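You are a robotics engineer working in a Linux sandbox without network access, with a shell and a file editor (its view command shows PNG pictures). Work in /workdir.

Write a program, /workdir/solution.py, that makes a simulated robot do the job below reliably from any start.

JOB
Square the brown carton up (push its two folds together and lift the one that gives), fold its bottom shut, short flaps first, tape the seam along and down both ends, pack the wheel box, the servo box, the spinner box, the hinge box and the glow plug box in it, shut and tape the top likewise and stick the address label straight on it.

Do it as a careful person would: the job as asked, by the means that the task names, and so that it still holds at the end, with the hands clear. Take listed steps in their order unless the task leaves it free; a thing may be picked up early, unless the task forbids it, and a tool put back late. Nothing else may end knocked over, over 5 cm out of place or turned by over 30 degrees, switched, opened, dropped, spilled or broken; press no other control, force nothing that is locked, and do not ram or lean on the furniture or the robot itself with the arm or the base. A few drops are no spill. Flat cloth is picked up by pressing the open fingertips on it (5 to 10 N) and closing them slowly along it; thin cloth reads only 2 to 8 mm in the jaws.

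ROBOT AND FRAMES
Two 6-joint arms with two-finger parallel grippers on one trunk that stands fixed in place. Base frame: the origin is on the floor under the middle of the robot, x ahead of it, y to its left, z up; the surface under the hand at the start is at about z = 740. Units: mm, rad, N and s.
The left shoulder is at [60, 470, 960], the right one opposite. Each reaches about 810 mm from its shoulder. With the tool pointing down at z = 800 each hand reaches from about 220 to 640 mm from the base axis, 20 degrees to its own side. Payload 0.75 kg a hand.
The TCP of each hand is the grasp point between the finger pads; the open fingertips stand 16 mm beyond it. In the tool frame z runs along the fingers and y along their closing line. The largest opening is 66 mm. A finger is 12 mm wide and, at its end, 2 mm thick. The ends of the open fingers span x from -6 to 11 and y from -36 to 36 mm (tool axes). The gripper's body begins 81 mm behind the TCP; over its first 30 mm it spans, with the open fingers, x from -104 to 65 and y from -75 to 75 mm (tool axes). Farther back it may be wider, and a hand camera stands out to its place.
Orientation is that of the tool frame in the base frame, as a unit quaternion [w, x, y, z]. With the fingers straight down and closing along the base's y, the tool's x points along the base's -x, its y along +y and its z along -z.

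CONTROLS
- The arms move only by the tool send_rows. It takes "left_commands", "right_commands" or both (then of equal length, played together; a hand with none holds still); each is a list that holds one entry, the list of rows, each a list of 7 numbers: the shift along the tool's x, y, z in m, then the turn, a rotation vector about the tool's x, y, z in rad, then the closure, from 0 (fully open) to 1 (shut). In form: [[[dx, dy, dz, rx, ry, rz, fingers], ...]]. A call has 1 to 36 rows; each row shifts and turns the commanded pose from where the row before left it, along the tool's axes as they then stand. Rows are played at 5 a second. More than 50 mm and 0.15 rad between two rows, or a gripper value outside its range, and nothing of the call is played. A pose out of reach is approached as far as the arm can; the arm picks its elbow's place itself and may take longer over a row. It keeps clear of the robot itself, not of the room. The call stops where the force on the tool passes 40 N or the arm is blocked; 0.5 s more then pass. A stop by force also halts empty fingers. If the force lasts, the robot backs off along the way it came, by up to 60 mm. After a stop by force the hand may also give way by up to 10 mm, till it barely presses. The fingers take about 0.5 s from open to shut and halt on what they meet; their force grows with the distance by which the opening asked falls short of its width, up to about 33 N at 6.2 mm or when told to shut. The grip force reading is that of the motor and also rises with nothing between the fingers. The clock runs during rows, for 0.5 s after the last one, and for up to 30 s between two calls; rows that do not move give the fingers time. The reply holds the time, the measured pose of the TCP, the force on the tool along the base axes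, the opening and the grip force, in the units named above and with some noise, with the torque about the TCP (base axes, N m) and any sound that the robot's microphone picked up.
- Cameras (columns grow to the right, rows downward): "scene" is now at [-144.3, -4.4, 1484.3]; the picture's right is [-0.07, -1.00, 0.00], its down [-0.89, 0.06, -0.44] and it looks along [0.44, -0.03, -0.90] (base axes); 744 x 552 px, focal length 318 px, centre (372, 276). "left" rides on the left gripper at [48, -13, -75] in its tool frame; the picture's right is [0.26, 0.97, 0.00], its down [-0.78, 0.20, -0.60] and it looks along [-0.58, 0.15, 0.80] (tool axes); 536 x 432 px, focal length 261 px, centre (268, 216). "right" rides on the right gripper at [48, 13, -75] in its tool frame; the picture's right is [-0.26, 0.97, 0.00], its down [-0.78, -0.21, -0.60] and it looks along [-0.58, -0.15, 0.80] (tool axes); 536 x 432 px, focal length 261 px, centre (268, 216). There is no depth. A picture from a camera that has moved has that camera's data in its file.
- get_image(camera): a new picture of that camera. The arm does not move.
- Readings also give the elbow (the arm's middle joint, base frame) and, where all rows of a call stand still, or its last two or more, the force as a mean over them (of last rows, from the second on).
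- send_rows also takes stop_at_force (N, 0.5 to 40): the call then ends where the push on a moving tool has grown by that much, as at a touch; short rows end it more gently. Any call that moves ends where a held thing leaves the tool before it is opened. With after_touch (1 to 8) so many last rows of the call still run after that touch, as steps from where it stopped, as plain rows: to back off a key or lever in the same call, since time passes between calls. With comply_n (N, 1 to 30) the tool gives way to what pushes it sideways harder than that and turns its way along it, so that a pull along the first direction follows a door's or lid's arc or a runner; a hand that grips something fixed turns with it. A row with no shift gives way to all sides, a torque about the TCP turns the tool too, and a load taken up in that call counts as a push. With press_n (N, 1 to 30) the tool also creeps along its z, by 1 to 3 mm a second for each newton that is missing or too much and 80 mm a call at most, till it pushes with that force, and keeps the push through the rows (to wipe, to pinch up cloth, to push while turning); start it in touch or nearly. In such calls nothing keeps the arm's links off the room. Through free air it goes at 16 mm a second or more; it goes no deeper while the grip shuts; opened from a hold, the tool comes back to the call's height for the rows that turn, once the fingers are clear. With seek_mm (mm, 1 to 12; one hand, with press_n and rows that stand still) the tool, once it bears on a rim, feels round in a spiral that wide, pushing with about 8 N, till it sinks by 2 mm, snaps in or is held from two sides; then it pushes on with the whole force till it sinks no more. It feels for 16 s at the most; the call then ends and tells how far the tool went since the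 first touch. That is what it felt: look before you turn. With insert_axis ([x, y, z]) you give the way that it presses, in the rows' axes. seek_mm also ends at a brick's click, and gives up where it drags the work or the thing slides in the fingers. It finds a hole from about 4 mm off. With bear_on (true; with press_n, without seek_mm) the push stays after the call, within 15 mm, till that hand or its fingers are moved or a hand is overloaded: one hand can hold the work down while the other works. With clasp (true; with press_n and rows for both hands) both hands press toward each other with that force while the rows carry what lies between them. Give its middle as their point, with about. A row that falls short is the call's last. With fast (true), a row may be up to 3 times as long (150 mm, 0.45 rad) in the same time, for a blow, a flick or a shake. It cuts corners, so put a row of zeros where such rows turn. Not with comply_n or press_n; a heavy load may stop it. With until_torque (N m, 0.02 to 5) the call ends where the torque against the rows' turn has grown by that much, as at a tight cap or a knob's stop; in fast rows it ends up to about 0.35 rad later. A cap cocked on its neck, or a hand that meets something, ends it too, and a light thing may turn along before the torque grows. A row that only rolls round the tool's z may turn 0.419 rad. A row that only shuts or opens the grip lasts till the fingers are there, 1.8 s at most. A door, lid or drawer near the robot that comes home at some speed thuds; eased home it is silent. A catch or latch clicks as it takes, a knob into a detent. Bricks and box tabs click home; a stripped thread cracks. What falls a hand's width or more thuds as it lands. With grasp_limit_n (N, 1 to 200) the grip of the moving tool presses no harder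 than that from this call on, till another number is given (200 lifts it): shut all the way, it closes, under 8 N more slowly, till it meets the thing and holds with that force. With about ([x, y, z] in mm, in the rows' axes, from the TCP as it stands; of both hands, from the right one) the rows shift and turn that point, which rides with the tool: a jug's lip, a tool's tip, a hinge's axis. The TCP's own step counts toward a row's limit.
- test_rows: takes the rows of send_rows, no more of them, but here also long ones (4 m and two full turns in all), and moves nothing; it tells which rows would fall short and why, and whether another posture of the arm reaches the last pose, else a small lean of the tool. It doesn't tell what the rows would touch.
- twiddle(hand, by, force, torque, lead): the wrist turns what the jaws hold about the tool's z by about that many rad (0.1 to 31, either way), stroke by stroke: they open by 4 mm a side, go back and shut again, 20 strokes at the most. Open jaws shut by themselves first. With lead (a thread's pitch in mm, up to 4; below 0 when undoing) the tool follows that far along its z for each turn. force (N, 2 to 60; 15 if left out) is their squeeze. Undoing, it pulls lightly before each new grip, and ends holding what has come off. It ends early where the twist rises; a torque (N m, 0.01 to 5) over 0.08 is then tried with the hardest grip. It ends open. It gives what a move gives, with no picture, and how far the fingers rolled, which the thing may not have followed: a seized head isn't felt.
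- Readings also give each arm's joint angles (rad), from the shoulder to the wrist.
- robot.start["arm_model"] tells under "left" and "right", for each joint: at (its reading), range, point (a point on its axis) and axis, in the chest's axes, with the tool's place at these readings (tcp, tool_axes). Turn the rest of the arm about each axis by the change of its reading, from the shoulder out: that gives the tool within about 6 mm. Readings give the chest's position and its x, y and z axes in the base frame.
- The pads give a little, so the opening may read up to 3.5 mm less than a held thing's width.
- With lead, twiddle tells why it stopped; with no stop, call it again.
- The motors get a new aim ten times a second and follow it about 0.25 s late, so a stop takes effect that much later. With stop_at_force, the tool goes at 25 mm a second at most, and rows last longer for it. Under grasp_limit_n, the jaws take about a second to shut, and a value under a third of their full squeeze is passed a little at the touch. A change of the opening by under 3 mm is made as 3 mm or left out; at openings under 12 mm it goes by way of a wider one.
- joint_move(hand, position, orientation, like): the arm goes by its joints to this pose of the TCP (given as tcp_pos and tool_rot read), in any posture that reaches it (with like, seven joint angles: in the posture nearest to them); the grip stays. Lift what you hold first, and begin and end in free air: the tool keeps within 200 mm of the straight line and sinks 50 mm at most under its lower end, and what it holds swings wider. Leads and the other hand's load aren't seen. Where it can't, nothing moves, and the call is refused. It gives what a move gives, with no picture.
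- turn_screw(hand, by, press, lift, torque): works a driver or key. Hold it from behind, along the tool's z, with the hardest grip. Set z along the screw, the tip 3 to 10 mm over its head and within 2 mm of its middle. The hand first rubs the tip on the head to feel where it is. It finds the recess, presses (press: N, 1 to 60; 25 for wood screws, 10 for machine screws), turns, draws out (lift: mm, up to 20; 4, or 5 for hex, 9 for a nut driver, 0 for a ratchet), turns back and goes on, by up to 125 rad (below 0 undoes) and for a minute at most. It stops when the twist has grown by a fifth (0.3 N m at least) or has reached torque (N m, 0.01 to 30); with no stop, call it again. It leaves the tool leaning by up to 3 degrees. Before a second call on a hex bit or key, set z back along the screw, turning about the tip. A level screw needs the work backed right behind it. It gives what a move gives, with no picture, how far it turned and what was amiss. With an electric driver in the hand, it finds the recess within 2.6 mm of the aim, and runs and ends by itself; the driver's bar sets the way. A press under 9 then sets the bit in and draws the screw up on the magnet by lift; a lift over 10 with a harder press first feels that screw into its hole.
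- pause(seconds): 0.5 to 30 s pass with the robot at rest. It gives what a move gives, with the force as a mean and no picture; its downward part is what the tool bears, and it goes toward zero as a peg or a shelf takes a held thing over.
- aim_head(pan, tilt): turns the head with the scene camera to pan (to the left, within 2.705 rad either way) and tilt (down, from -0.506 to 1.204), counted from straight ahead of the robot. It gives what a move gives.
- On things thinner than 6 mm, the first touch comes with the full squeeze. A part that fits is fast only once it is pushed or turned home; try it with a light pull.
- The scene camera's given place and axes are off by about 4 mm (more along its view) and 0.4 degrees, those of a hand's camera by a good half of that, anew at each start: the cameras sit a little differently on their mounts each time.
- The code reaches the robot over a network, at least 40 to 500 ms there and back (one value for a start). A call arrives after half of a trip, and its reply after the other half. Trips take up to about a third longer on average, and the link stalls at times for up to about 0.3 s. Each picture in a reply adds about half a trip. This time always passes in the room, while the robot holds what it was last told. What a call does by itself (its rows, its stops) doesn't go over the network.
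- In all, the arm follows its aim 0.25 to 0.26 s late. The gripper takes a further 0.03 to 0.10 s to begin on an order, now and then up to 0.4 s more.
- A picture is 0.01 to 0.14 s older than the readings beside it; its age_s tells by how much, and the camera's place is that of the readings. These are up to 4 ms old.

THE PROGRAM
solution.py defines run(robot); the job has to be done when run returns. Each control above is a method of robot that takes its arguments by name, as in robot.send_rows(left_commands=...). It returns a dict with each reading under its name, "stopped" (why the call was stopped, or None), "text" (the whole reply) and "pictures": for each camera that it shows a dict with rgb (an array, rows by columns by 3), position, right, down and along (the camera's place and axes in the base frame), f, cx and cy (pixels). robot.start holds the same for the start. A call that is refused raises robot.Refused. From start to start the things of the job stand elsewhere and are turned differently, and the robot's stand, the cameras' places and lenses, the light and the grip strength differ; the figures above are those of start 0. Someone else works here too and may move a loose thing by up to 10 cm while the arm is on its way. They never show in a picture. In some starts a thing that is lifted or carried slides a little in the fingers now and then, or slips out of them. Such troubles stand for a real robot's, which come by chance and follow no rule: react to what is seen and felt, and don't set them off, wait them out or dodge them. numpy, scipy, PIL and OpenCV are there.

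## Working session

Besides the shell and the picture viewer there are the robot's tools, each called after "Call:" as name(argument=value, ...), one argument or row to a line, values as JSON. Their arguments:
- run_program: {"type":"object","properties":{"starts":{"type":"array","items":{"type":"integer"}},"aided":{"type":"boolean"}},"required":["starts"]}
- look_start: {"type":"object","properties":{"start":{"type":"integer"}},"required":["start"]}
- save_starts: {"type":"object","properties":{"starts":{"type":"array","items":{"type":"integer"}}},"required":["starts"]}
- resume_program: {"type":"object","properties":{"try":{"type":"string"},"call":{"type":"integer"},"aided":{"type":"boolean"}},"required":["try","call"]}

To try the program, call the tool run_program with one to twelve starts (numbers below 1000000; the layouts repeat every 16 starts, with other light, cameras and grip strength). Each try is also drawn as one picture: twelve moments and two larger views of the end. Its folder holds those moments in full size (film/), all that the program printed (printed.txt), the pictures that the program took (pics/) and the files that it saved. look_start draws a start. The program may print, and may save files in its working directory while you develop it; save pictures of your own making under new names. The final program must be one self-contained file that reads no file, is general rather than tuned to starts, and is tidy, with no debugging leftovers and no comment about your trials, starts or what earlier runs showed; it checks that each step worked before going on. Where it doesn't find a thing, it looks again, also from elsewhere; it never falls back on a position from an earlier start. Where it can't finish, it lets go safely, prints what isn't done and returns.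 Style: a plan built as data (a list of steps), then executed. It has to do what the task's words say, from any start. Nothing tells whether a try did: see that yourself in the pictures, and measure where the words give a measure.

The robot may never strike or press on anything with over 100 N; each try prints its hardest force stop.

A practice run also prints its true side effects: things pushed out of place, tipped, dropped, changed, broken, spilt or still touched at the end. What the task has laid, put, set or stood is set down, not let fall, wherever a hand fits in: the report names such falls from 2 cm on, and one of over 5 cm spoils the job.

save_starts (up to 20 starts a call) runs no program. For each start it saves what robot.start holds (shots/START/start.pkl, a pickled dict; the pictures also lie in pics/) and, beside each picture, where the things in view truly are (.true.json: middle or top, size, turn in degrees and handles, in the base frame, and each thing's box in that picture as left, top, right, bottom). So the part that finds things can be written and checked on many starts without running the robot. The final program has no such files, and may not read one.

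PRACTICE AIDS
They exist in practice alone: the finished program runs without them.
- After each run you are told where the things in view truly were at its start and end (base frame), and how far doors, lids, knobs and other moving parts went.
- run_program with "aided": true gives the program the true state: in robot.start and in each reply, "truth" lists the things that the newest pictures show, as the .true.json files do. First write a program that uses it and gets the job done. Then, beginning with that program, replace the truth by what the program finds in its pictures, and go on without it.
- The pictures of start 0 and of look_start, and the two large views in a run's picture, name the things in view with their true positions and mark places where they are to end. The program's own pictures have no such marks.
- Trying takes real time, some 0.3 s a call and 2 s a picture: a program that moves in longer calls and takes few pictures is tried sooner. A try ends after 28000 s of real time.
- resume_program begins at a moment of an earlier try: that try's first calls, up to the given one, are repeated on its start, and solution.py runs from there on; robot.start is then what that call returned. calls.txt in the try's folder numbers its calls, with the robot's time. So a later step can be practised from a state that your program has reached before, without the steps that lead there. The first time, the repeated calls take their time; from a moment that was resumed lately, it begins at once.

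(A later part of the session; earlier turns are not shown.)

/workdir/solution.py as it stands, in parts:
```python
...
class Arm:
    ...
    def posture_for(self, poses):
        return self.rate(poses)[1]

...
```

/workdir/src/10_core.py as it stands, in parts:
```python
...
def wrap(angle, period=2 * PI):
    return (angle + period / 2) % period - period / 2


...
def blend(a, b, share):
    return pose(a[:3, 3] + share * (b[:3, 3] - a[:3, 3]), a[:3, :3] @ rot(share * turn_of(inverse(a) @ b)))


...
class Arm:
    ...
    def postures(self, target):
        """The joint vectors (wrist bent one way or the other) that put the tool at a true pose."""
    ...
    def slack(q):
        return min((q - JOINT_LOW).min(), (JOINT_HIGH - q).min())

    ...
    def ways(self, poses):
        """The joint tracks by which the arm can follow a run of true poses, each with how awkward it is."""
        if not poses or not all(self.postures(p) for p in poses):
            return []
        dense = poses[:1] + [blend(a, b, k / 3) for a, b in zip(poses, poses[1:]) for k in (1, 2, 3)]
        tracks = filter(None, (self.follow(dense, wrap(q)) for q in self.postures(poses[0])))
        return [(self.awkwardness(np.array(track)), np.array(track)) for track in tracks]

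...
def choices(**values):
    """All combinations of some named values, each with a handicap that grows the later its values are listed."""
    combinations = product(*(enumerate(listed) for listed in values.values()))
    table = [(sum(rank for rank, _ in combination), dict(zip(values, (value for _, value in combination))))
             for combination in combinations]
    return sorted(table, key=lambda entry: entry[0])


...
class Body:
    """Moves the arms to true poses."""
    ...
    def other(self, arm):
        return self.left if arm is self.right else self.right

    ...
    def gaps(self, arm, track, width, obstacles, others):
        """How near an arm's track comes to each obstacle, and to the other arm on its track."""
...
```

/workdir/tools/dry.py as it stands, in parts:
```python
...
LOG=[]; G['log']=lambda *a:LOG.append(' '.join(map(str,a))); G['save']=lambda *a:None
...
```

```bash
cd /workdir; cat src/60_tape.py src/70_boxes.py src/90_plan.py
```

```text
# ---------------------------------------------------------------- taping

ROLLER, NOSE, HELD_AT = vec(237, -32, 0), vec(245, -34, -29), vec(50, 0, 0)  # in the gun's frame
GUN_BALLS = np.array([(-45, 0, 0, 20), (-15, 0, 0, 20), (15, 0, 0, 20), (50, 0, 0, 24), (131, 27, 0, 58),
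                      (180, 0, 0, 36), (210, -18, 0, 32), (235, -30, 0, 28)], float)

# The roller's way in the carton's frame: along the seam, height, and the gun's forward lean in degrees.
# It lies inside the carton by as much as the soft arm needs to press the tape on.
UP_THE_END = [(-160, 20, 0), (-138, -11, 0), (-122, -11, 0), (-104, -11, 0), (-104, -11, 0), (-104, 14, 0), (-104, 34, 0)]
ONTO_THE_TOP = [(-104, 52, 0), (-104, 52, 0), (-95, 52, 3), (-75, 51, 10), (-50, 51, 15)]
ALONG_THE_SEAM = [(0, 51, 20), (50, 51, 25), (90, 52, 30), (108, 56, 35), (130, 62, 45), (145, 62, 58), (147, 49, 65)]
DOWN_THE_END = [(130, 46, 68), (102, 46, 68), (102, 46, 68), (100, 24, 68), (100, 4, 68), (100, -14, 68)]
CUTTING = [(112, -14, 55), (122, -14, 40), (135, -14, 32), (165, -14, 32), (190, 24, 20), (170, 104, 20)]


def gun_at(frame, along, height, lean):
    return frame @ tool_at(vec(along, 0, height), np.column_stack([-Z, -X, Y]) @ rot_z(rad(lean)), ROLLER)


def gun_ready(carton):
    """Where the gun hangs nose down beside the carton."""
    return gun_at(carton.base, -160, 215, 0)


def strip(carton, keys):
    """The gun's poses along part of a strip. Low down it leans less, to keep the hand above the robot's stand."""
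    return [gun_at(carton.frame, along, height,
                   min(lean, np.interp(carton.frame[2, 3] + height - BENCH, (38, 95), (57, 68))))
            for along, height, lean in keys]


def raising(gun, end):
    """The gun's poses as it is tipped up on its nose, so that it does not twist in the fingers, and then lifted."""
    yaw, nose = yaw_of(gun[:3, 0]), apply(gun, NOSE)
    poses = [tool_at(nose - 1.2 * dip * heading(yaw), rot_z(yaw) @ rot_y(rad(dip)), NOSE) for dip in (0, 15, 30, 45)]
    first, last, turn = apply(poses[-1], HELD_AT), apply(end, HELD_AT), (yaw_of(end[:3, 2]) - yaw) % (2 * PI)
    for share, dip, rise in ((0, 53, 0.3), (0.15, 58, 0.6), (0.3, 65, 0.9), (0.45, 70, 1), (0.6, 75, 1), (0.8, 85, 1),
                             (1, 90, 1)):
        place = first + (last - first) * (share ** 1.5, share ** 1.5, rise)
        poses.append(tool_at(place, rot_z(yaw + share * turn) @ rot_y(rad(dip)), HELD_AT))
    return poses


def gun_grasp(tilt):
    return tool_at(HELD_AT - 19 * Z, tool_axes((np.sin(rad(tilt)), 0, -np.cos(rad(tilt))), y=-Y), 17 * Z)


def take_gun(cell):
    arm = cell.right

    def work_with_the_gun(_, tilt):
        grasp = gun_grasp(tilt)
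        poses = raising(cell.gun, gun_ready(cell.carton)) + strip(
            cell.carton, UP_THE_END[1::4] + ONTO_THE_TOP[::4] + ALONG_THE_SEAM[3::3] + DOWN_THE_END[1::4] + CUTTING[2:])
        return ([cell.gun @ shifted(grasp, by) for by in (vec(-50, 0, 125), 70 * Z)] + [gun @ grasp for gun in poses])

    def gun_stays():
        before = cell.gun
        cell.gun = find_gun(cell.look(arm), (before @ pose(ROLL_MIDDLE), (120, 120)))
        if cell.gun is None:
            cell.gun = before
            cell.see_gun()
        distance, angle = gap(before, cell.gun)
        return distance < 20 and angle < 0.15

    cell.see_gun()
    way = cell.approach([arm], work_with_the_gun, choices(tilt=(30, 23, 37, 16)), 50, stays=gun_stays,
                        touched=('gun handle', 'gun head', 'carton'))[arm]
    cell.move({arm: way.run[1]})
    cell.settle(arm)
    cell.move({arm: way.run[2]}, speed=90, dwell=1)
    cell.grip({arm: 0})
    if not 17 < arm.width < 27:
        raise Trouble('the fingers have missed the handle')
    cell.grasp = gun_grasp(way.option['tilt'])
    arm.hold('tape gun', np.c_[apply(inverse(cell.grasp), GUN_BALLS[:, :3]), GUN_BALLS[:, 3]])
    cell.move({arm: way.run[3:13]}, speed=[100] * 3 + [150] * 7)


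def holds_gun(cell):
    return cell.right.held == 'tape gun' and 17 < cell.right.width < 27


def tape_seam(cell):
    """The left hand holds the flaps shut while the gun runs up one end, along the seam and down the other end."""
    left, right = cell.arms

    def roll(keys, speed=35):
        cell.move({right: [gun @ cell.grasp for gun in strip(cell.carton, keys)]}, speed)

    def hold_both_flaps(_, tilt, facing):
        axes = tool_axes(-Z - np.tan(rad(tilt)) * X, y=facing * Y)
        return [cell.carton.frame @ tool_at(vec(55, 0, z), axes, TIP + 8.5 * facing * X) for z in (124, 99, 36)]

    def hold_beside_the_seam(_, lean):
        axes = tool_axes((-lean, 1, -1), x=Y)
        return [cell.carton.frame @ tool_at(vec(30, -56, z), axes, TIP - 8.5 * X) for z in (100, 34)]

    holding = cell.approach([left], hold_both_flaps, choices(tilt=(50, 42, 34), facing=(1, -1)), FULL_OPENING)
    cell.move(legs(holding, 1), speed=50)
    cell.carton = with_flaps(cell.carton, LONG, 90)
    cell.move({right: gun_ready(cell.carton) @ cell.grasp})
    roll(UP_THE_END[:1], 120)
    cell.settle(right)
    cell.heard = ''
    roll(UP_THE_END[1:], [70] + [35] * 5)
    cell.tape_begun = 'rip' in cell.heard
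    roll(ONTO_THE_TOP)
    cell.move({left: shifted(left.goal, vec(0, 20, 60))})
    holding = cell.choose([left], hold_beside_the_seam, choices(lean=(0.6, 0.9, 1.2)), 0, cell.obstacles('carton'))
    cell.swing(holding, {left: 0})
    cell.move(legs(holding, 1), speed=50)
    roll(ALONG_THE_SEAM + DOWN_THE_END + CUTTING[:-1], [45] * 7 + [35] * 9 + [60] * 2)
    cell.move(legs(holding, 0, 1))
    cell.park(left)
    roll(CUTTING[-1:], 150)
    cell.move({right: gun_ready(cell.carton) @ cell.grasp})


def is_taped(cell):
    """Whether tape shows, by its stronger colour, all along the seam and down the end that faces the head."""
    carton, view = cell.see_carton(), cell.look()
    top, end = LONG_HINGE + CARD, LENGTH / 2 + CARD
    spots = np.array([(x, 0, top) for x in range(-95, 96, 19)] + [(end, 0, top - depth) for depth in (14, 22, 30)])
    on, beside = (np.mean([view.at(apply(carton.frame, spots + y * Y), view.saturation) for y in offsets], 0)
                  for offsets in ((-9, 9), (-48, 48)))
    return cell.tape_begun and (on > 1.2 * beside)[view.sees(apply(carton.frame, spots))].all()


def return_gun(cell):
    arm = cell.right
    if arm.held:
        poses = [gun @ cell.grasp for gun in raising(cell.gun, gun_ready(cell.carton))]
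        cell.move({arm: poses[::-1]}, speed=[150] * 8 + [100] * 3)
        cell.grip({arm: 50})
        arm.hold(None)
        cell.move({arm: shifted(arm.goal, 110 * Z)})


def gun_is_back(cell):
    before = cell.gun
    cell.see_gun()
    distance, angle = gap(before, cell.gun)
    return not cell.right.held and distance < 30 and angle < rad(15)
# ---------------------------------------------------------------- the boxes

# Where each box goes: along the seam, and on which side of it. The tall ones stay clear of the short flaps' sweep.
SLOTS = {'wheel box': (64, 1), 'servo box': (3, 1), 'spinner box': (8, -1), 'hinge box': (-62, 1),
         'glow plug box': (-62, -1)}
PACKING_GRASPS = choices(quarter=(0, 2))
ANY_GRASPS = choices(quarter=(0, 2, 1, 3), pitch=(17, 30, 40), skew=(0, 18, -18), roll=(0, 14, -14))


def across(lie, quarter):
    return lie[1 - quarter % 2]


def box_grasp(lie, quarter=0, pitch=17, skew=0, roll=0):
    """The tool's pose in a box's frame: turned by some quarters, pitched about the closing line, and askew."""
    lowest = 3.5 + 8.5 * np.sin(rad(pitch)) + (across(lie, quarter) / 2 + 10) * np.sin(rad(abs(roll)))
    height = max(lie[2] - 20, lowest)
    ahead = 10 if lie[0] > 80 else (lie[2] - height) / 2 * np.tan(rad(pitch - 17))
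    axes = rot_z(rad(skew)) @ rot_x(rad(roll)) @ tool_axes((-np.sin(rad(pitch)), 0, -np.cos(rad(pitch))), x=X)
    return pose(axes=rot_z(quarter * PI / 2)) @ tool_at(vec(-ahead, 0, height), axes, TIP)


def picking(frame, lie, **grasp):
    """From where the hand looks at a box, where it grasps it, and the box lifted over its neighbours."""
    if across(lie, grasp['quarter']) + 7 * bool(grasp.get('skew')) > 59:
        return []
    at = frame @ box_grasp(lie, **grasp)
    return [shifted(at, -85 * at[:3, 2]), shifted(at, -40 * at[:3, 2]), at, shifted(at, 50 * Z)]


def can_be_packed_from(cell, name, frame):
    """Whether the hand can take a box that lies there in the way that packing needs."""
    lie = cell.boxes[name][1]
    packing = Carton('upright', packing_place(cell), flaps=rad([-50, 0, -50, 0]))
    obstacles = {**cell.obstacles(name), 'carton': (cell.carton if cell.carton.stance == 'upright' else packing).bounds}
    way = cell.best_way(cell.left, lambda _, **grasp: picking(frame, lie, **grasp), PACKING_GRASPS, lie[1] + 16, obstacles)
    return way is not None and way.cost < 13


def pick_box(cell, name, make, options, shared=choices()):
    """Grasps a box by the best of the runs that begin with its picking. Returns the way."""
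    arm = cell.left

    def box_stays():
        before, lie = cell.boxes[name]
        found = cell.box_in(cell.look(arm), name, (before, (130, 130)))
        if found and np.array_equal(found[1], lie):
            cell.boxes[name] = found
        else:
            cell.see_box(name)
        frame, now = cell.boxes[name]
        turn = wrap(plan_of(frame)[2] - plan_of(before)[2], PI)
        cell.boxes[name] = on_bench(*frame[:2, 3], plan_of(before)[2] + turn), now
        return norm(frame[:2, 3] - before[:2, 3]) < 14 and abs(turn) < 0.2 and np.array_equal(now, lie)

    way = cell.approach([arm], make, options, cell.boxes[name][1][1] + 16, shared, box_stays, (name,))[arm]
    width = across(cell.boxes[name][1], way.option['quarter'])
    cell.move({arm: way.run[1]}, widths={arm: width + 20})
    cell.settle(arm)
    cell.move({arm: way.run[2]}, speed=60, dwell=1)
    cell.grip({arm: 0})
    if abs(arm.width + 2 - width) > 5:
        raise Trouble(f'the fingers have missed the {name}')
    return way


def set_down(cell, width):
    """Opens the fingers a little, after making sure that the box is still between them."""
    arm = cell.left
    name, held = arm.held, abs(arm.width + 2 - width) < 5
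    cell.grip({arm: width + 7})
    arm.hold(None)
    if not held:
        raise Trouble(f'the {name} has left the fingers on the way')


def room_needed(cell):
    """Balls (centres, radii) that cover where the carton will stand, and where the left hand goes to square it up."""
    taping, packing = on_bench(*taping_place(cell)), on_bench(*packing_place(cell))
    centres = np.vstack([apply(taping, [(0, 0, 20)]), apply(packing, grid((-55, 0, 55), (-20, 20), 20))])
    radii = vec(160, *[105] * 6)
    if cell.carton.stance == 'lying':
        ways = cell.choose(cell.arms, squaring(cell), SQUARING_OPTIONS, 0, cell.obstacles('carton', *BOXES), SQUARING_SHARED)
        hand, sizes = cell.left.balls(ways[cell.left].track, 0)
        centres, radii = np.vstack([centres, *hand]), np.r_[radii, np.tile(sizes + 8, len(hand))]
    return centres, radii


def is_clear(cell, name, frame, room):
    lie = cell.boxes[name][1]
    gaps = box_distance(*block(lie * (-0.5, -0.5, 0), lie * (0.5, 0.5, 1), frame), room[0]) - room[1]
    return gaps.min() > 0 and can_be_packed_from(cell, name, frame)


def free_spots(cell, name, room, count=5):
    """The nearest frames to which a box can be moved."""
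    (frame, lie), shoulder = cell.boxes[name], cell.left.shoulder
    places = apply(cell.mat, grid(np.arange(FRONT_EDGE + 45, 160, 22), np.arange(LEFT_EDGE - 45, 200, -22), 10))
    reach = norm((places - shoulder)[:, :2], axis=1)
    gaps = np.min([box_distance(*box, places) for box in cell.obstacles('bench', name).values()], axis=0)
    usable = (reach > 230) & (reach < 540) & (gaps > lie[1] / 2 + 30) & (gaps > lie[0] / 2 + 12)
    effort = norm(places - frame[:3, 3], axis=1) + 3 * np.maximum(0, lie[0] / 2 + 40 - gaps)
    spots = []
    for place in places[usable][np.argsort(effort[usable])]:
        spot = on_bench(*place[:2], plan_of(frame)[2] + yaw_of(place - shoulder) - yaw_of(frame[:3, 3] - shoulder))
        if all(gap(spot, other)[0] > 40 for other in spots) and is_clear(cell, name, shifted(spot, -12 * Y), room):
            spots.append(spot)
        if len(spots) == count:
            break
    return spots


def move_aside(cell, name, room):
    arm, spots = cell.left, free_spots(cell, name, room)

    def carry_aside(_, spot, quarter, pitch, skew, roll):
        frame, lie = cell.boxes[name]
        run = picking(frame, lie, quarter=quarter, pitch=pitch, skew=skew, roll=roll)
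        down = spot @ shifted(box_grasp(lie, quarter, pitch), np.sin(rad(abs(roll))) * across(lie, quarter) / 2 * Z)
        return run and run + [shifted(down, 50 * Z), down, shifted(down, -70 * down[:3, 2])]

    way = pick_box(cell, name, carry_aside, ANY_GRASPS, choices(spot=spots))
    lie = cell.boxes[name][1]
    arm.hold(name)
    cell.move({arm: way.run[3:6]}, speed=[100, 150, 60], dwell=1)
    set_down(cell, across(lie, way.option['quarter']))
    cell.boxes[name] = way.option['spot'], lie
    cell.move({arm: way.run[6]})


def make_room(cell):
    """Moves aside the boxes that are in the way of the carton, or that lie too far off to be packed from there."""
    room = room_needed(cell)
    for name in sorted(cell.boxes, key=lambda name: cell.boxes[name][0][1, 3]):
        if not is_clear(cell, name, cell.boxes[name][0], room):
            move_aside(cell, name, room)


def has_room(cell):
    cell.park(cell.left)
    view, room = cell.look(), room_needed(cell)
    for name in cell.boxes:
        cell.see_box(name, view)
    return all(is_clear(cell, name, frame, (room[0], room[1] - 8)) for name, (frame, _) in cell.boxes.items())


def pack(cell, name):
    arm, (along, side) = cell.left, SLOTS[name]

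    def grasp_for_packing(_, quarter):
        return picking(*cell.boxes[name], quarter=quarter)

    def lowering_into_the_carton(_):
        base, lean = cell.carton.base, np.sign(along) * rad(15) * (abs(along) > 30)
        slot = base @ pose((along, side * (21 if lie[0] > 80 else 35), 7 if lean else 5), rot_z(-side * PI / 2))
        slot = turned(slot, -lean * base[:3, 1], apply(base, (along - np.sign(along) * lie[1] / 2, 0, 7)))
        down = slot @ box_grasp(lie)
        return [base @ pose((0.3 * along, 15, 222), tool_axes(-Z, x=-side * Y)), shifted(down, -85 * down[:3, 2]),
                shifted(down, -40 * down[:3, 2]), down]

    if not can_be_packed_from(cell, name, cell.boxes[name][0]):
        move_aside(cell, name, room_needed(cell))
    way = pick_box(cell, name, grasp_for_packing, PACKING_GRASPS)
    lie = cell.boxes.pop(name)[1]
    arm.hold(name, [(0, 0, 20, norm(lie[:2]) / 2)])
    cell.move({arm: shifted(way.run[2], 120 * Z)})
    cell.see_carton()
    way = cell.approach([arm], lowering_into_the_carton, choices(), lie[1])[arm]
    cell.move({arm: way.run[1:]}, speed=[150, 120, 50], dwell=1)
    set_down(cell, lie[1])
    cell.move({arm: way.run[2::-1]})


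def is_packed(cell, name):
    """Whether the box was set down in the carton; if not, it is found again."""
    if name in cell.boxes:
        cell.see_box(name)
    return name not in cell.boxes
# ---------------------------------------------------------------- the plan

Step = namedtuple('Step', 'name act check details', defaults=[()])
TRIES = 3


def closing(end, deepest, hold):
    return [Step(f'fold the short {end} flaps', fold_short_flaps, short_flaps_are_in, (deepest, hold)),
            Step(f'fold the long {end} flaps', fold_long_flaps, long_flaps_are_in),
            Step(f'take the tape gun for the {end}', take_gun, holds_gun),
            Step(f'tape the {end}', tape_seam, is_taped),
            Step(f'put the tape gun back after the {end}', return_gun, gun_is_back)]


PLAN = [Step('survey the bench', survey, lambda cell: cell.head_errors.any()),
        Step('find the things', find_things, lambda cell: cell.doubtful is not None),
        Step('make room for the carton', make_room, has_room),
        Step('square the carton up', square_up, is_squared),
        Step('stand it bottom up', stand_up, is_stood_up),
        *closing('bottom', 172, 6),
        Step('turn the carton over', turn_over, is_upright),
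        Step('spread its long flaps', spread_long_flaps, long_flaps_are_out),
        *(Step(f'pack the {name}', pack, is_packed, (name,)) for name in SLOTS),
        Step('bring the carton back for taping', bring_to_taping, is_at_taping),
        *closing('top', 155, 20),
        Step('take the hands clear', Cell.park, lambda cell: True)]


def carry_out(cell, step):
    """Does a step and checks it, a few times if need be. Returns what was amiss in the end, or None."""
    for _ in range(TRIES):
        amiss = 'it has not worked'
        try:
            try:
                step.act(cell, *step.details)
            except Trouble as trouble:
                amiss = str(trouble)
                cell.back_off()
            if step.check(cell, *step.details):
                return None
        except Trouble as trouble:
            amiss = str(trouble)
    return amiss


def run(robot):
    cell = Cell(robot)
    for number, step in enumerate(PLAN):
        amiss = carry_out(cell, step)
        if amiss:
            print(f'Could not {step.name}: {amiss}.')
            print('Not done:', '; '.join(step.name for step in PLAN[number:]))
            return
```

```bash
cd /workdir; cat dev/harness.py tools/build.py tools/dry.py tools/surv.py tools/lay.py
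```

```text
# ================= development harness =================
import pickle, builtins, base64, traceback, zlib, time, sys, types
np.set_printoptions(precision=1, suppress=True, linewidth=200)
def log(*a):
    with open('out.txt','a') as f: builtins.print(*a,file=f)
def register():
    m=sys.modules.setdefault('sol',types.ModuleType('sol'))
    for k,v in list(globals().items()):
        if isinstance(v,type) and v.__module__ in('<run_path>','__main__','sol'): v.__module__='sol'; setattr(m,k,v)
class Spy:
    def __init__(s,robot): s.r=robot; s.start=robot.start; s.Refused=robot.Refused; s.n=0; s.truth={}; s.k=0; s.t=0; s.step=''; s.last=robot.start
    def __getattr__(s,name):
        f=getattr(s.r,name)
        def g(**kw):
            r=f(**kw)
            if name!='test_rows': s.n+=1
            if 't' in r: s.t=r['t']; s.last=r
            if name=='get_image': s.truth={t['name']:t for t in r.get('truth',[])}; s.pic=r['pictures'][kw['camera']]
            extra=[l for l in r['text'].split('\n') if not l.startswith(('t:','left_','right_','left joints','right joints','chest','head','stops so','taken'))]
            if extra and name!='test_rows': log('     TEXT',s.n,[e[:200] for e in extra])
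            return r
        return g
VERB=[1]
_play=Body.play
def _p(self,tracks,widths=None):
    goals={a:a.true(t[-1]) for a,t in tracks.items()}
    try: _play(self,tracks,widths)
    finally:
      if VERB[0]: log(f'    m {self.robot.n:3d} {self.robot.t:4.0f}s',*[f"{a.side[0]}{g[:3,3].round().astype(int)} e{a.at[:3,3]-g[:3,3]} {deg(gap(a.at,g)[1]):.1f} F{vec(*self.robot.last[a.side+'_ft_force']).round().astype(int)} w{a.width}" for a,g in goals.items()])
Body.play=_p
_choose=Body.choose
def _c(self,arms,make,options,width,obstacles,shared=choices()):
    ways=_choose(self,arms,make,options,width,obstacles,shared)
    for a,w in ways.items():
        g=self.gaps(a,w.track,width,obstacles,ways[self.other(a)].track if len(ways)>1 else [self.other(a).aim])
        log('   way',make.__name__,a.side[0],{k:(plan_of(v).round() if np.ndim(v) else v) for k,v in w.option.items()},'cost %.1f'%w.cost,'slack %.2f q5 %.2f q3 %.2f'%(a.slack(w.track),np.abs(w.track[:,4]).min(),w.track[:,2].min()),{k:round(v) for k,v in g.items() if v<12 and k!='bench'})
    return ways
Body.choose=_c
def truth_line(T):
    s=' '.join(''.join(w[0] for w in n.split()[2:])+'='+str(int(t['now'])) for n,t in sorted(T.items()) if 'now' in t and 'brown' in n)
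    for n in('brown carton','brown carton inside'):
        if n in T: s+=f" {n[-3:]}{T[n].get('centre') or T[n].get('top')} {T[n]['yaw']} {T[n].get('tilt')}"
    return s
_look=Cell.look
def _l(self,arm=None):
    v=_look(self,arm); r=self.robot; r.k+=1; p=r.pic; cam=arm.side if arm else 'scene'
    if hasattr(r,'r') and r.step!='survey the bench' or not arm:
        f=f'v{r.k:03d}{cam[0]}'; cv2.imwrite(f+'.png',p['rgb'][:,:,::-1],[cv2.IMWRITE_PNG_COMPRESSION,1])
        pickle.dump(dict(pose=v.pose,f=p['f'],cx=p['cx'],cy=p['cy'],balls=v.balls,screens=v.screens,grey=self.greys.get(cam),truth=r.truth,step=r.step,call=r.n,mat=self.mat,at=[a.at for a in self.arms],grasp=self.grasp,
            carton=self.carton and (self.carton.stance,self.carton.plan,self.carton.corner,self.carton.flaps)),open(f+'.pkl','wb'))
        log('    look',f,r.n,truth_line(r.truth) if not arm else '')
    return v
Cell.look=_l
_see=Cell.see_carton
def _s(self,*o):
    c=_see(self,*o); log('   carton',c.stance,c.plan[:2].round(),'az %.0f corner %.0f'%(deg(c.plan[2]),deg(c.corner)),deg(c.flaps).round(),'sup %.2f'%c.support); return c
Cell.see_carton=_s
_init=Trouble.__init__
def _t(self,*a): log('  TROUBLE',*a); _init(self,*a)
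Trouble.__init__=_t
def save(cell,name,number=0):
    r=cell.robot; cell.robot=None; register()
    d=cell.doubtful; cell.doubtful=None if d is None else d.astype('u1')
    pickle.dump((r.n,number,r.k,cell),open(f'state_{name}.pkl','wb')); cell.robot=r; cell.doubtful=d
def begin(robot):
    if not STATE: return Cell(robot),0
    register(); robot.n,number,robot.k,cell=pickle.loads(zlib.decompress(base64.b64decode(STATE))); cell.robot=robot
    if cell.doubtful is not None: cell.doubtful=np.float32(cell.doubtful)
    for k,v in vars(Cell.__new__(Cell)).items(): cell.__dict__.setdefault(k,v)
    return cell,number
def steps(cell,first,last=99):
    for number,step in list(enumerate(PLAN))[first:last]:
        r=cell.robot; r.step=step.name; log(f'== {number} {step.name} (call {r.n}, {r.t:.0f}s, cpu {time.process_time():.0f})')
        def check(*a,step=step):
            ok=step.check(*a)
            if not ok: log('  CHECK FAILED',step.name)
            return ok
        amiss=carry_out(cell,step._replace(check=check))
        if amiss: log('GAVE UP',step.name,amiss); return False
        save(cell,f'{number+1:02d}',number+1)
    log('END',cell.robot.n,'%.0fs'%cell.robot.t); return True
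def experiment(cell,number): steps(cell,number,LAST)
def run(robot):
    try: experiment(*begin(Spy(robot)))
    except Exception: log(traceback.format_exc())
# build.py [last=N] [exp=dev/x.py] [runs/X/state_NN.pkl] -> solution.py = src + harness (+ experiment, + embedded state)
# build.py final -> solution.py = src/*.py
import sys,glob,base64,zlib,ast,pickletools
s='\n\n'.join(open(f).read() for f in sorted(glob.glob('/workdir/src/*.py')))
A=sys.argv[1:]; opt=dict(a.split('=') for a in A if '=' in a); st=[a for a in A if a.endswith('.pkl')]
if 'final' not in A:
    s+=open('/workdir/dev/harness.py').read()+(open(opt['exp']).read() if 'exp' in opt else '')+'\nLAST=%s\n'%opt.get('last',99)
    if st:
        raw=open(st[0],'rb').read(); s+='STATE=%r\n'%base64.b64encode(zlib.compress(raw)).decode()
        print('call',next(a for o,a,p in pickletools.genops(raw) if o.name.startswith('BININT')))
    else: s+='STATE=None\n'
ast.parse(s); open(opt.get('out','/workdir/solution.py'),'w').write(s)
# dry.py [layouts...]: kinematic dry run of the plan with perfect perception; prints chosen ways and troubles
import sys,os,pickle,subprocess,time
sys.path.insert(0,'/workdir/tools'); from surv import load,MATS,START
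subprocess.run(['python3','/workdir/tools/build.py','out=/tmp/dry_%d.py'%os.getpid()]); os.chdir('/tmp')
G={'__name__':'sol'}; exec(open('/tmp/dry_%d.py'%os.getpid()).read(),G); globals().update({k:v for k,v in G.items() if k not in('load','__name__')})
LOG=[]; G['log']=lambda *a:LOG.append(' '.join(map(str,a))); G['save']=lambda *a:None
def put(a,q): a.aim=a.joints=np.array(q); a.read_pose=a.ideal(q)
def play(self,tracks,widths=None):
    n=max(len(t) for t in tracks.values()); self.robot.t+=n*.2+.8
    for a,t in tracks.items():
        t=np.array(t); j=np.abs(np.diff(t,axis=0,prepend=[a.aim])).max()
        if j>.4: LOG.append(f'   JUMP {a.side} {j:.2f}')
        put(a,t[-1]); w=(widths or {}).get(a)
        if w is not None:
            a.width=min(66,float(np.ravel(w)[-1]))
            if a.width==0 and n==4:
                tip=apply(a.goal,TIP); a.width=2.5
                for k,(f,lie) in self.boxes.items():
                    if norm(tip-f[:3,3])<45: a.width=lie[int(abs(a.goal[:3,1]@f[:3,1])>.7)]-2
                if norm(tip-apply(self.gun,HELD_AT))<30: a.width=21.6
def call(self,c,**k):
    self.robot.t+=k.get('seconds',0)
def byj(self,a,q): put(a,q); LOG.append('   joint_move '+a.side); self.robot.t+=2
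Body.play=play; Body.call=call; Body.go_by_joints=byj; Body.settle=lambda *a,**k:None
Cell.look=lambda s,a=None:None; Cell.see_carton=lambda s,*a:s.carton; Cell.carton_stays=lambda s:True
Cell.see_box=Cell.see_gun=Cell.see_label=lambda *a:None; Cell.box_in=lambda s,v,n,r:s.boxes[n]
G['find_gun']=G['find_label']=lambda *a:None
def layout(n):
    from lay import things
    try: T=load(n)[2]
    except Exception: T={**load({7:2,11:2,13:2}[n])[2],**things(n)}
    class Rb: start=START(n); Refused=KeyError; n=0; t=0; k=0
    c=Cell(Rb()); c.mat=on_bench(*MATS[n],0); t=things(n)['brown carton']
    c.carton=Carton('lying',(*(vec(*t['centre'])+75*heading(rad(t['yaw'])))[:2],rad(t['yaw']+90)),FLAT)
    for k in BOXES: c.boxes[k]=on_bench(*things(n)[k]['centre'][:2],rad(things(n)[k]['yaw'])),BOXES[k][0]
    t=T.get('blue tape gun',{}); c.gun=pose(t['handles'][0],rot_z(rad(t['yaw']))) if 'handles' in t and n not in(7,11,13) else pose(vec(*MATS[n],0)+(-53,-458,769),rot_z(rad(5)))
    t=T['address label']; c.label=pose(t['centre'],rot_z(rad(t['yaw']+90))); c.park(); return c
if __name__=='__main__':
  first,last=eval(os.environ.get('STEPS','2,99')); LIM=float(os.environ.get('LIM',9))
  for n in map(int,sys.argv[1:]) if sys.argv[1:] else range(16):
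    c=layout(n); t0=time.process_time(); print(f'##### {n} mat',MATS[n],'gun',plan_of(c.gun).round(1)); 
    for k,s in list(enumerate(PLAN))[first:last]:
        LOG.clear(); t1=time.process_time(); ok=True
        try: s.act(c,*s.details)
        except Trouble: ok=False
        for l in LOG:
            if 'way' not in l[:7] or float(l.split('cost ')[1].split()[0])>LIM or 'aside' in l: print(k,l.replace("'","").replace('array',''))
        if not ok: break
    print('   sim %.0fs cpu %.0fs'%(c.robot.t,time.process_time()-t0))
from lay import *
RUNS={int(d.split('start')[1]):d for d in sorted(glob.glob('/workdir/runs/05[78]_start*'))}
def load(n):
    S,D=pickle.load(open(RUNS[n]+'/data.pkl','rb')); A={s:Arm(s,S) for s in('left','right')}; out=[]; T={}
    M={s:View(S['pictures'][s],A[s]).mount for s in A}
    def put(a,P):
        q=a.posture_for([P]); q=min([wrap(k) for k in a.postures(P)],key=lambda k:-a.slack(k)) if q is None else q
        a.joints=a.aim=q; a.read_pose=P
    for a in A.values(): put(a,pose((330,-a.sign*(470 if n in(0,3) else 420),1070),tool_axes(-Z,x=-X)))
    for tag,c,r in D:
        if c in A: put(A[c],View(r['pictures'][c]).told@inverse(M[c]))
        balls=[a.balls(a.joints) for a in A.values()]
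        v=View(r['pictures'][c],A.get(c),(np.vstack([x[0] for x in balls]),np.concatenate([x[1] for x in balls]))); v.tag,v.cam=tag,c; out.append(v)
        v.truth={t['name']:t for t in r['truth']}; T={**v.truth,**T}
    return A,out,{**things(n),**T}
def draw(v,shapes=(),pts=(),scale=1):
    im=cv2.resize((255*(v.rgb/255)**.7).astype('u1')[:,:,::-1],None,fx=scale,fy=scale,interpolation=cv2.INTER_CUBIC)
    for s in shapes:
        w,n=outline(v,s,300)
        for p in v.project(w@s.reshape(-1,3)): cv2.circle(im,tuple(int(k) for k in np.clip(p*scale,-9,9999)),0,(255,0,255),1)
    for P,col in pts:
        for p in P: cv2.circle(im,tuple(int(k) for k in np.clip(p*scale,-9,9999)),1,col,-1)
    return im
def sheet(ims,cols,scale=1,f='/workdir/v/a.png'):
    H=max(i.shape[0] for i in ims);W=max(i.shape[1] for i in ims); M=np.zeros((-(-len(ims)//cols)*H,cols*W,3),'u1')
    for k,i in enumerate(ims): M[k//cols*H:k//cols*H+i.shape[0],k%cols*W:k%cols*W+i.shape[1]]=i
    cv2.imwrite(f,cv2.resize(M,None,fx=scale,fy=scale,interpolation=cv2.INTER_AREA))
def ready(n):
    """views balanced and placed; D maps true base frame to the calibrated datum"""
    A,V,T=load(n); mat,E=pickle.load(open(f'/workdir/v/cal{n}.pkl','rb'))
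    for cam in E:
        g=bench_grey([v for v in V if v.cam==cam and v.tag in('cal','park')])
        for v in V:
            if v.cam==cam: v.balance(g); v.pose=v.placed(E[cam])
    return A,V,T,mat,mat@inverse(on_bench(*MATS[n],0))
GOOD=[n for n in sorted(RUNS) if n!=5]
from off import *
import json
MATS={0:(365,-185),1:(415,-85),2:(415,-85),11:(415,-85),13:(415,-85),3:(465,-35),4:(465,-135),5:(415,-135),6:(465,-185),7:(415,-35),9:(415,-35),8:(415,-35),10:(515,-135),12:(515,-85),14:(515,-35),15:(465,15)}
def things(n):
    T={}
    for c in ('scene','left','right'):
        T.update({t['name']:t for t in json.load(open(f'/workdir/shots/{n}/pics/000_{c}.true.json'))['things']})
    if 'brown carton' not in T:
        i=T['brown carton inside']; T['brown carton']=dict(centre=list(vec(*i['top'])+45*heading(rad(i['yaw']+90))),yaw=i['yaw'])
    return T
if __name__=='__main__':
    im=np.full((4*330,4*480,3),255,'u1')
    for n in range(16):
        T=things(n); m=MATS[n]; o=vec((n%4)*480,(n//4)*330)
        px=lambda p:(o+np.stack([(600-p[...,1])*.38,(900-p[...,0])*.38],-1)).astype('i4')
        def rect(c,yaw,s,col,th=-1):
            P=apply(pose((*c[:2],0),rot_z(rad(yaw))),np.array([(1,1,0),(1,-1,0),(-1,-1,0),(-1,1,0)])*vec(*s[:2],0)/2)
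            cv2.fillPoly(im,[px(P)],col) if th<0 else cv2.polylines(im,[px(P)],True,col,th)
        rect(m,0,(290,420),(230,200,170)); rect((m[0]+166,m[1]-290),0,(118,120),(90,90,90)); rect((m[0]+150,m[1]+20),0,(10,420),(0,0,0)); rect((140,0),0,(76,1200),(150,150,150))
        t=T['brown carton']; rect(vec(*t['centre'])+75*heading(rad(t['yaw'])),t['yaw'],(370,252),(80,140,200))
        for k,col in dict(wheel=(0,150,0),servo=(255,0,0),spinner=(0,100,255),hinge=(0,200,200),glow=(0,0,200)).items():
            for nm,t in T.items():
                if nm.startswith(k): rect(t['centre'],t['yaw'],t['size'],col)
        for nm,t in T.items():
            if 'label' in nm: rect(t['centre'],t['yaw'],t['size'],(255,255,255))
            if 'gun' in nm: rect(t['centre'],t['yaw'],t['size'],(200,0,200),1)
        for s in(1,-1): cv2.circle(im,tuple(px(vec(60,470*s))),int(590*.38),(200,200,200),1) if 0 else cv2.polylines(im,[px(vec(60,470*s)+590*np.stack([np.cos(np.linspace(0,1.5,30)),-s*np.sin(np.linspace(0,1.5,30))],-1))],False,(150,150,150))
        cv2.putText(im,f'{n} {m}',tuple((o+(10,25)).astype(int)),0,.6,(0,0,0),2)
        print(n,m,[ (k,t['centre'][:2],t['yaw']) for k,t in T.items() if k=='brown carton' or 'gun' in k or 'label' in k],[k for k in T if 'brown' not in k and 'box' not in k and 'label' not in k])
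    cv2.imwrite('/workdir/v/a.png',im)
```

```bash
cd /workdir/tools; cat off.py; python3 - <<'E'
import re
s=open('surv.py').read()
s=s.replace("q=a.posture_for([P]); q=min([wrap(k) for k in a.postures(P)],key=lambda k:-a.slack(k)) if q is None else q","w=a.ways([P]); q=min(w,key=lambda k:k[0])[1][0] if w else min([wrap(k) for k in a.postures(P)],key=lambda k:-a.slack(k))")
open('surv.py','w').write(s)
E
time LIM=0 python3 dry.py 2
```

```text
# offline access to src: from off import *
import glob,pickle,sys
exec('\n'.join(open(f).read() for f in sorted(glob.glob('/workdir/src/*.py'))))
np.set_printoptions(precision=2,suppress=True,linewidth=200)
START=lambda n:pickle.load(open(f'/workdir/shots/{n}/start.pkl','rb'))
L,R=Arm('left',START(2)),Arm('right',START(2))
import types
sys.modules['sol']=types.SimpleNamespace(**globals())
def state(f): return pickle.load(open(f,'rb'))[1]
def shot(f):
    import os
    own=os.path.exists(f[:-4]+'.pkl')
    P,fo,cx,cy,la,ra,tr=pickle.load(open(f[:-4]+'.pkl' if own else '/workdir/runs/053_start2/s09_s.pkl','rb'))
    if not own: la,ra,tr=pose((330,420,1080),tool_axes(-Z,x=-X)),pose((330,-420,1080),tool_axes(-Z,x=-X)),None
    v=View(dict(rgb=cv2.imread(f)[:,:,::-1],f=fo,cx=cx,cy=cy,position=P[:3,3],right=P[:3,0],down=P[:3,1],along=P[:3,2])); v.left,v.right,v.truth=la,ra,{t['name']:t for t in tr or []}
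    return v
def gridded(im,xs,ys,step=20,g=.65):
    im=(255*(np.clip(im,0,255)/255.)**g).astype('u1')[:,:,::-1].copy()
    for k in range(-1000,1000,step):
        if min(xs)<k<max(xs): r=int(np.argmin(abs(xs-k))); im[r,::4]=(0,255,255); cv2.putText(im,str(k),(0,r),0,.4,(0,255,255))
        if min(ys)<k<max(ys): c=int(np.argmin(abs(ys-k))); im[::4,c]=(0,255,255); cv2.putText(im,str(k),(c,10),0,.4,(0,255,255))
    return im
##### 2 mat (415, -85) gun [ 362.  -543.     0.1]
2    way push_on_the_folds l {facing: 1, skew: 0, offset: -18} cost 4.1 slack 0.44 q5 0.54 q3 1.54 {}
2    way push_on_the_folds r {facing: 1, skew: 0, offset: -18} cost 2.7 slack 0.37 q5 0.73 q3 2.07 {}
2    way carry_aside l {quarter: 0, pitch: 17, skew: 0, roll: 0, spot: ([400., 245.,   1.])} cost 1.8 slack 0.62 q5 0.70 q3 1.77 {}
2    way carry_aside l {quarter: 0, pitch: 17, skew: 0, roll: 0, spot: ([488., 201.,   2.])} cost 1.9 slack 0.56 q5 0.39 q3 1.59 {}
3    way push_on_the_folds l {facing: -1, skew: 0, offset: -18} cost 3.9 slack 0.43 q5 0.55 q3 1.52 {}
3    way push_on_the_folds r {facing: 1, skew: 0, offset: -18} cost 2.7 slack 0.37 q5 0.73 q3 2.07 {}
4   TROUBLE no way is found for the lift by the flap
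   sim 68s cpu 4s
real	0m4.885s
user	0m4.922s
sys	0m0.112s
```

```bash
cd /workdir/tools; python3 - <<'E'
s=open('dry.py').read()
s=s.replace("def layout(n):","""_ch=Body.choose
def why(self,arms,make,options,width,obstacles,shared=choices()):
    try: return _ch(self,arms,make,options,width,obstacles,shared)
    except Trouble:
        for _,common in shared[:2]:
          for a in arms:
            for _,o in options[:int(os.environ.get('N',6))]:
                run=make(a,**o,**common); W=a.ways(run)
                if not run: continue
                if W: LOG.append(f'  why {a.side[0]} {o} '+' | '.join('awk %.0f '%w+str({k:round(v) for k,v in self.gaps(a,t,width,obstacles,[self.other(a).aim] if len(arms)==1 else ()).items() if v<0}) for w,t in W)); continue
                bad=[i for i,p in enumerate(run) if not a.postures(p)]
                if bad: LOG.append(f'  why {a.side[0]} {o} out of reach at {bad}'); continue
                out=[]
                for q in a.postures(run[0]):
                    q=wrap(q); dense=run[:1]+[blend(x,y,k/3) for x,y in zip(run,run[1:]) for k in(1,2,3)]
                    for i,p in enumerate(dense):
                        q=min([q+wrap(k-q) for k in a.postures(p)] or [q*9],key=lambda k:np.abs(k-q).sum())
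                        if a.slack(q)<.02: out.append(f'limit at {i/3:.1f} {q.round(2).tolist()}'); break
                LOG.append(f'  why {a.side[0]} {o} {out}')
        raise
Body.choose=why
def layout(n):""")
s=s.replace("if 'way' not in l[:7] or","if not l.startswith('   way') or")
open('dry.py','w').write(s)
E
python3 dry.py 2; grep -n "def stand" -A45 ../dev/lib2.py | head -90; cat ../dev/e13.py
```

```text
##### 2 mat (415, -85) gun [ 362.  -543.     0.1]
2    way carry_aside l {quarter: 0, pitch: 17, skew: 0, roll: 0, spot: ([400., 245.,   1.])} cost 1.8 slack 0.62 q5 0.70 q3 1.77 {}
2    way carry_aside l {quarter: 0, pitch: 17, skew: 0, roll: 0, spot: ([488., 201.,   2.])} cost 1.9 slack 0.56 q5 0.39 q3 1.59 {}
4   TROUBLE no way is found for the lift by the flap
4   why r {tilt: 15, swerve: 20, facing: 1} out of reach at [7, 8, 9]
4   why r {tilt: 15, swerve: 20, facing: -1} out of reach at [7, 8, 9]
4   why r {tilt: 15, swerve: 10, facing: 1} out of reach at [7, 8, 9]
4   why r {tilt: 25, swerve: 20, facing: 1} out of reach at [7, 8, 9]
4   why r {tilt: 15, swerve: 10, facing: -1} out of reach at [7, 8, 9]
4   why r {tilt: 15, swerve: 30, facing: 1} out of reach at [7, 9]
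   sim 68s cpu 4s
4:def standing(T,default):
5-    """frame: x along the seam (toward the left wall), z up, origin on the bench"""
6-    if 'brown carton' not in T: return default
7-    t=T['brown carton']; u=heading(rad(t['yaw']+180)); th=rad(T['brown carton left wall']['now']) if 'brown carton left wall' in T else PI/2
8-    c=vec(*t['centre'])+76.75*(np.sin(th)*np.cross(u,Z)-np.cos(th)*u); c[2]=740
9-    return pose(c,rot_z(yaw_of(u)))
10-def grasp(g=30,flip=-1): return tool_at(vec(50,0,-19),tool_axes((np.sin(rad(g)),0,-np.cos(rad(g))),y=Y*flip),(0,0,17))
11-GUN=np.array([(-45,0,0,22),(-15,0,0,22),(15,0,0,22),(50,0,0,26),(126,27,0,62),(180,0,0,38),(210,-20,0,34),(236,-34,0,31)],float)
12-def gun_at(F,s,z,lean,y=0,roll=0):
13-    return F@tool_at(vec(s,y,z),rot_x(rad(roll))@np.column_stack([-Z,-X,Y])@rot_z(rad(lean)),(237,-32,0))
14-def pickup(G,GR,end):
15-    """tool poses: tip the gun up on its nose, then turn it to the end attitude (a gun pose)"""
16-    NOSE=(245,-34,-29); yaw=yaw_of(G[:3,0]); n0=apply(G,NOSE); out=[]
17-    for be in (0,15,30,45):
18-        out.append(tool_at(n0-heading(yaw)*1.2*be,rot_z(yaw)@rot_y(rad(be)),NOSE))
19-    y1=yaw+(yaw_of(end[:3,2])-yaw)%(2*PI); g0=apply(out[-1],(50,0,0)); g1=apply(end,(50,0,0))
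20-    for k,be,up in ((0,53,.3),(.15,58,.6),(.3,65,.9),(.45,70,1),(.6,75,1),(.8,85,1),(1,90,1)):
21-        p=g0+k**1.5*(g1-g0); p[2]=g0[2]+up*(g1[2]-g0[2])
22-        out.append(tool_at(p,rot_z(yaw+k*(y1-yaw))@rot_y(rad(be)),(50,0,0)))
23-    return [g@GR for g in out]
24-def aim(eye,target,arm):
25-    s=arm.sign; cam=tool_axes((-.58,-.15*s,.8),x=vec(-.26*s,.97,0)); a=unit(target-eye); r=-unit(np.cross(a,Z))
26-    return tool_at(eye,np.column_stack([r,np.cross(a,r),a])@cam.T,(48,13*s,-75))
27-def clasp(arm,C,z,tilt,press,swerve=0,flip=1):
28-    """open fingertips on the end wall; C = body frame (centre of walls); flip=1: housing toward -z of C"""
29-    out=-arm.sign*X; t=rad(tilt)
30-    ax=rot_z(rad(swerve))@tool_axes(-out*np.cos(t)-Z*np.sin(t),x=flip*(Z*np.cos(t)-out*np.sin(t)))
31-    tips=np.array([(x,y,17) for x in(-6,11) for y in(-34,34)])@ax.T
32-    lead=tips[np.argmax(-tips@out)]
33-    return C@pose(out*(113.5-press-lead@out)+Y*(34*np.sign(lead[1])-lead[1])+Z*(z-tips.mean(0)[2]),ax)
34-def body(T,default=None):
35-    n='brown carton inside'
36-    if 'brown carton' not in T: return default
37-    t=T['brown carton']; u=heading(rad(t['yaw'])); u*=np.sign(u[1]) ; c=vec(*t['centre']); 
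38-    if n in T: c[:2]=T[n]['top'][:2]
39-    return pose(c,rot_z(yaw_of(u)))
40-DIAG=np.arctan2(78.5,113.5)
41-def cradle(arm,D,tilt,press,w=1):
42-    """D: frame at the grip height, x along the diagonal toward the left hand"""
43-    s=-arm.sign; t=rad(tilt); out=s*X
44-    ax=tool_axes(-out*np.cos(t)-Z*np.sin(t),x=Z*np.cos(t)-out*np.sin(t))
45-    lead=np.interp(tilt,(-10,10),(-6,11))
46-    return D@tool_at(out*(138-30.6-press)+w*s*12.4*Y,ax,(lead,0,17))
47-def shift2(b,F,G,lift=4):
48-    L,R=b.arms
49-    def pinch(arm,F,f,up=0): return F@pose((-arm.sign*111.75,0,162+up),tool_axes((0,0,-1),y=f*X))
def parts(T):
    for n,t in T.items():
        if n.startswith('brown') and 'inside' not in n: log('      ',n[13:] or 'front',t['centre'],t.get('yaw'),t.get('tilt'),t.get('now',''))
def experiment(robot):
    b=begin2(robot); L,R=b.arms; VERB[0]=0
    F=pose((416,-120,0)); dz={L:0,R:0}
    def tip(arm,y,z,t): return F@tool_at(vec(0,y,z+dz[arm]),tool_axes((0,arm.sign*np.sin(rad(t)),-np.cos(rad(t))),x=X),(0,2*arm.sign,17))
    def now(arm): return apply(inverse(F)@arm.at,(0,2*arm.sign,17))-(0,0,dz[arm])
    b.swing({L:[tip(L,232,800,31)],R:[tip(R,-162,800,40)]},widths={L:0,R:0})
    b.move({L:tip(L,232,736,31),R:tip(R,-162,736,40)},speed=60,dwell=2); log('touch',now(L),now(R),L.force,R.force)
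    if not globals().get('DRY'): dz={L:now(L)[2]-742,R:now(R)[2]-742.5}
    b.move({L:tip(L,230,747,31),R:tip(R,-160,756,40)},speed=60)
    def both(a,press,sh):
        C=vec(-sh,743.5)+150*vec(-np.cos(rad(a)),np.sin(rad(a))); d=unit(vec(220-sh,743.5)-C)
        return tip(L,220-sh-press,np.interp(a,(17,30,45),(741.5,745,749)),np.interp(a,(60,90),(31,43))),tip(R,*(C+press*d+(0,2*(a<20))),np.interp(a,(45,90),(40,55)))
    def go(steps,**k):
        p=[both(*s) for s in steps]; b.move({L:[a for a,_ in p],R:[c for _,c in p]},**k)
    go([(2,-8,0)],speed=40,dwell=1); go([(2,18,0)],speed=25); go([(17,16,0)],speed=40)
    go([(25,10,0),(35,5,10),(45,3,25),(60,2,50),(75,2,70),(90,2,70)],speed=80); snap(b)
    def bent(rho,h1,h2,out=0,sh=70):
        r=rad(rho)
        return tip(L,-sh+220*np.cos(r)+1.5+out,743.5+220*np.sin(r)+h1,np.interp(rho,(0,20),(45,60))),tip(R,-sh-1.5-out,894.5-h2,60)
    def bend(steps,**k):
        p=[bent(*s) for s in steps]; b.move({L:[a for a,_ in p],R:[c for _,c in p]},**k)
    bend([(0,14,0),(10,14,0),(20,14,0)],speed=50); snap(b)
    bend([(30,14,0),(40,14,0),(46,14,0)],speed=70); b.call('pause',seconds=15); snap(b)
    bend([(40,14,0),(30,14,0),(20,14,0),(10,14,0),(2,10,0,3)],speed=90); snap(b)
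    bend([(0,20,-6,20),(0,60,-30,50)],speed=80); snap(b); b.call('pause',seconds=10); snap(b)
    save(b,b,'tube')
```

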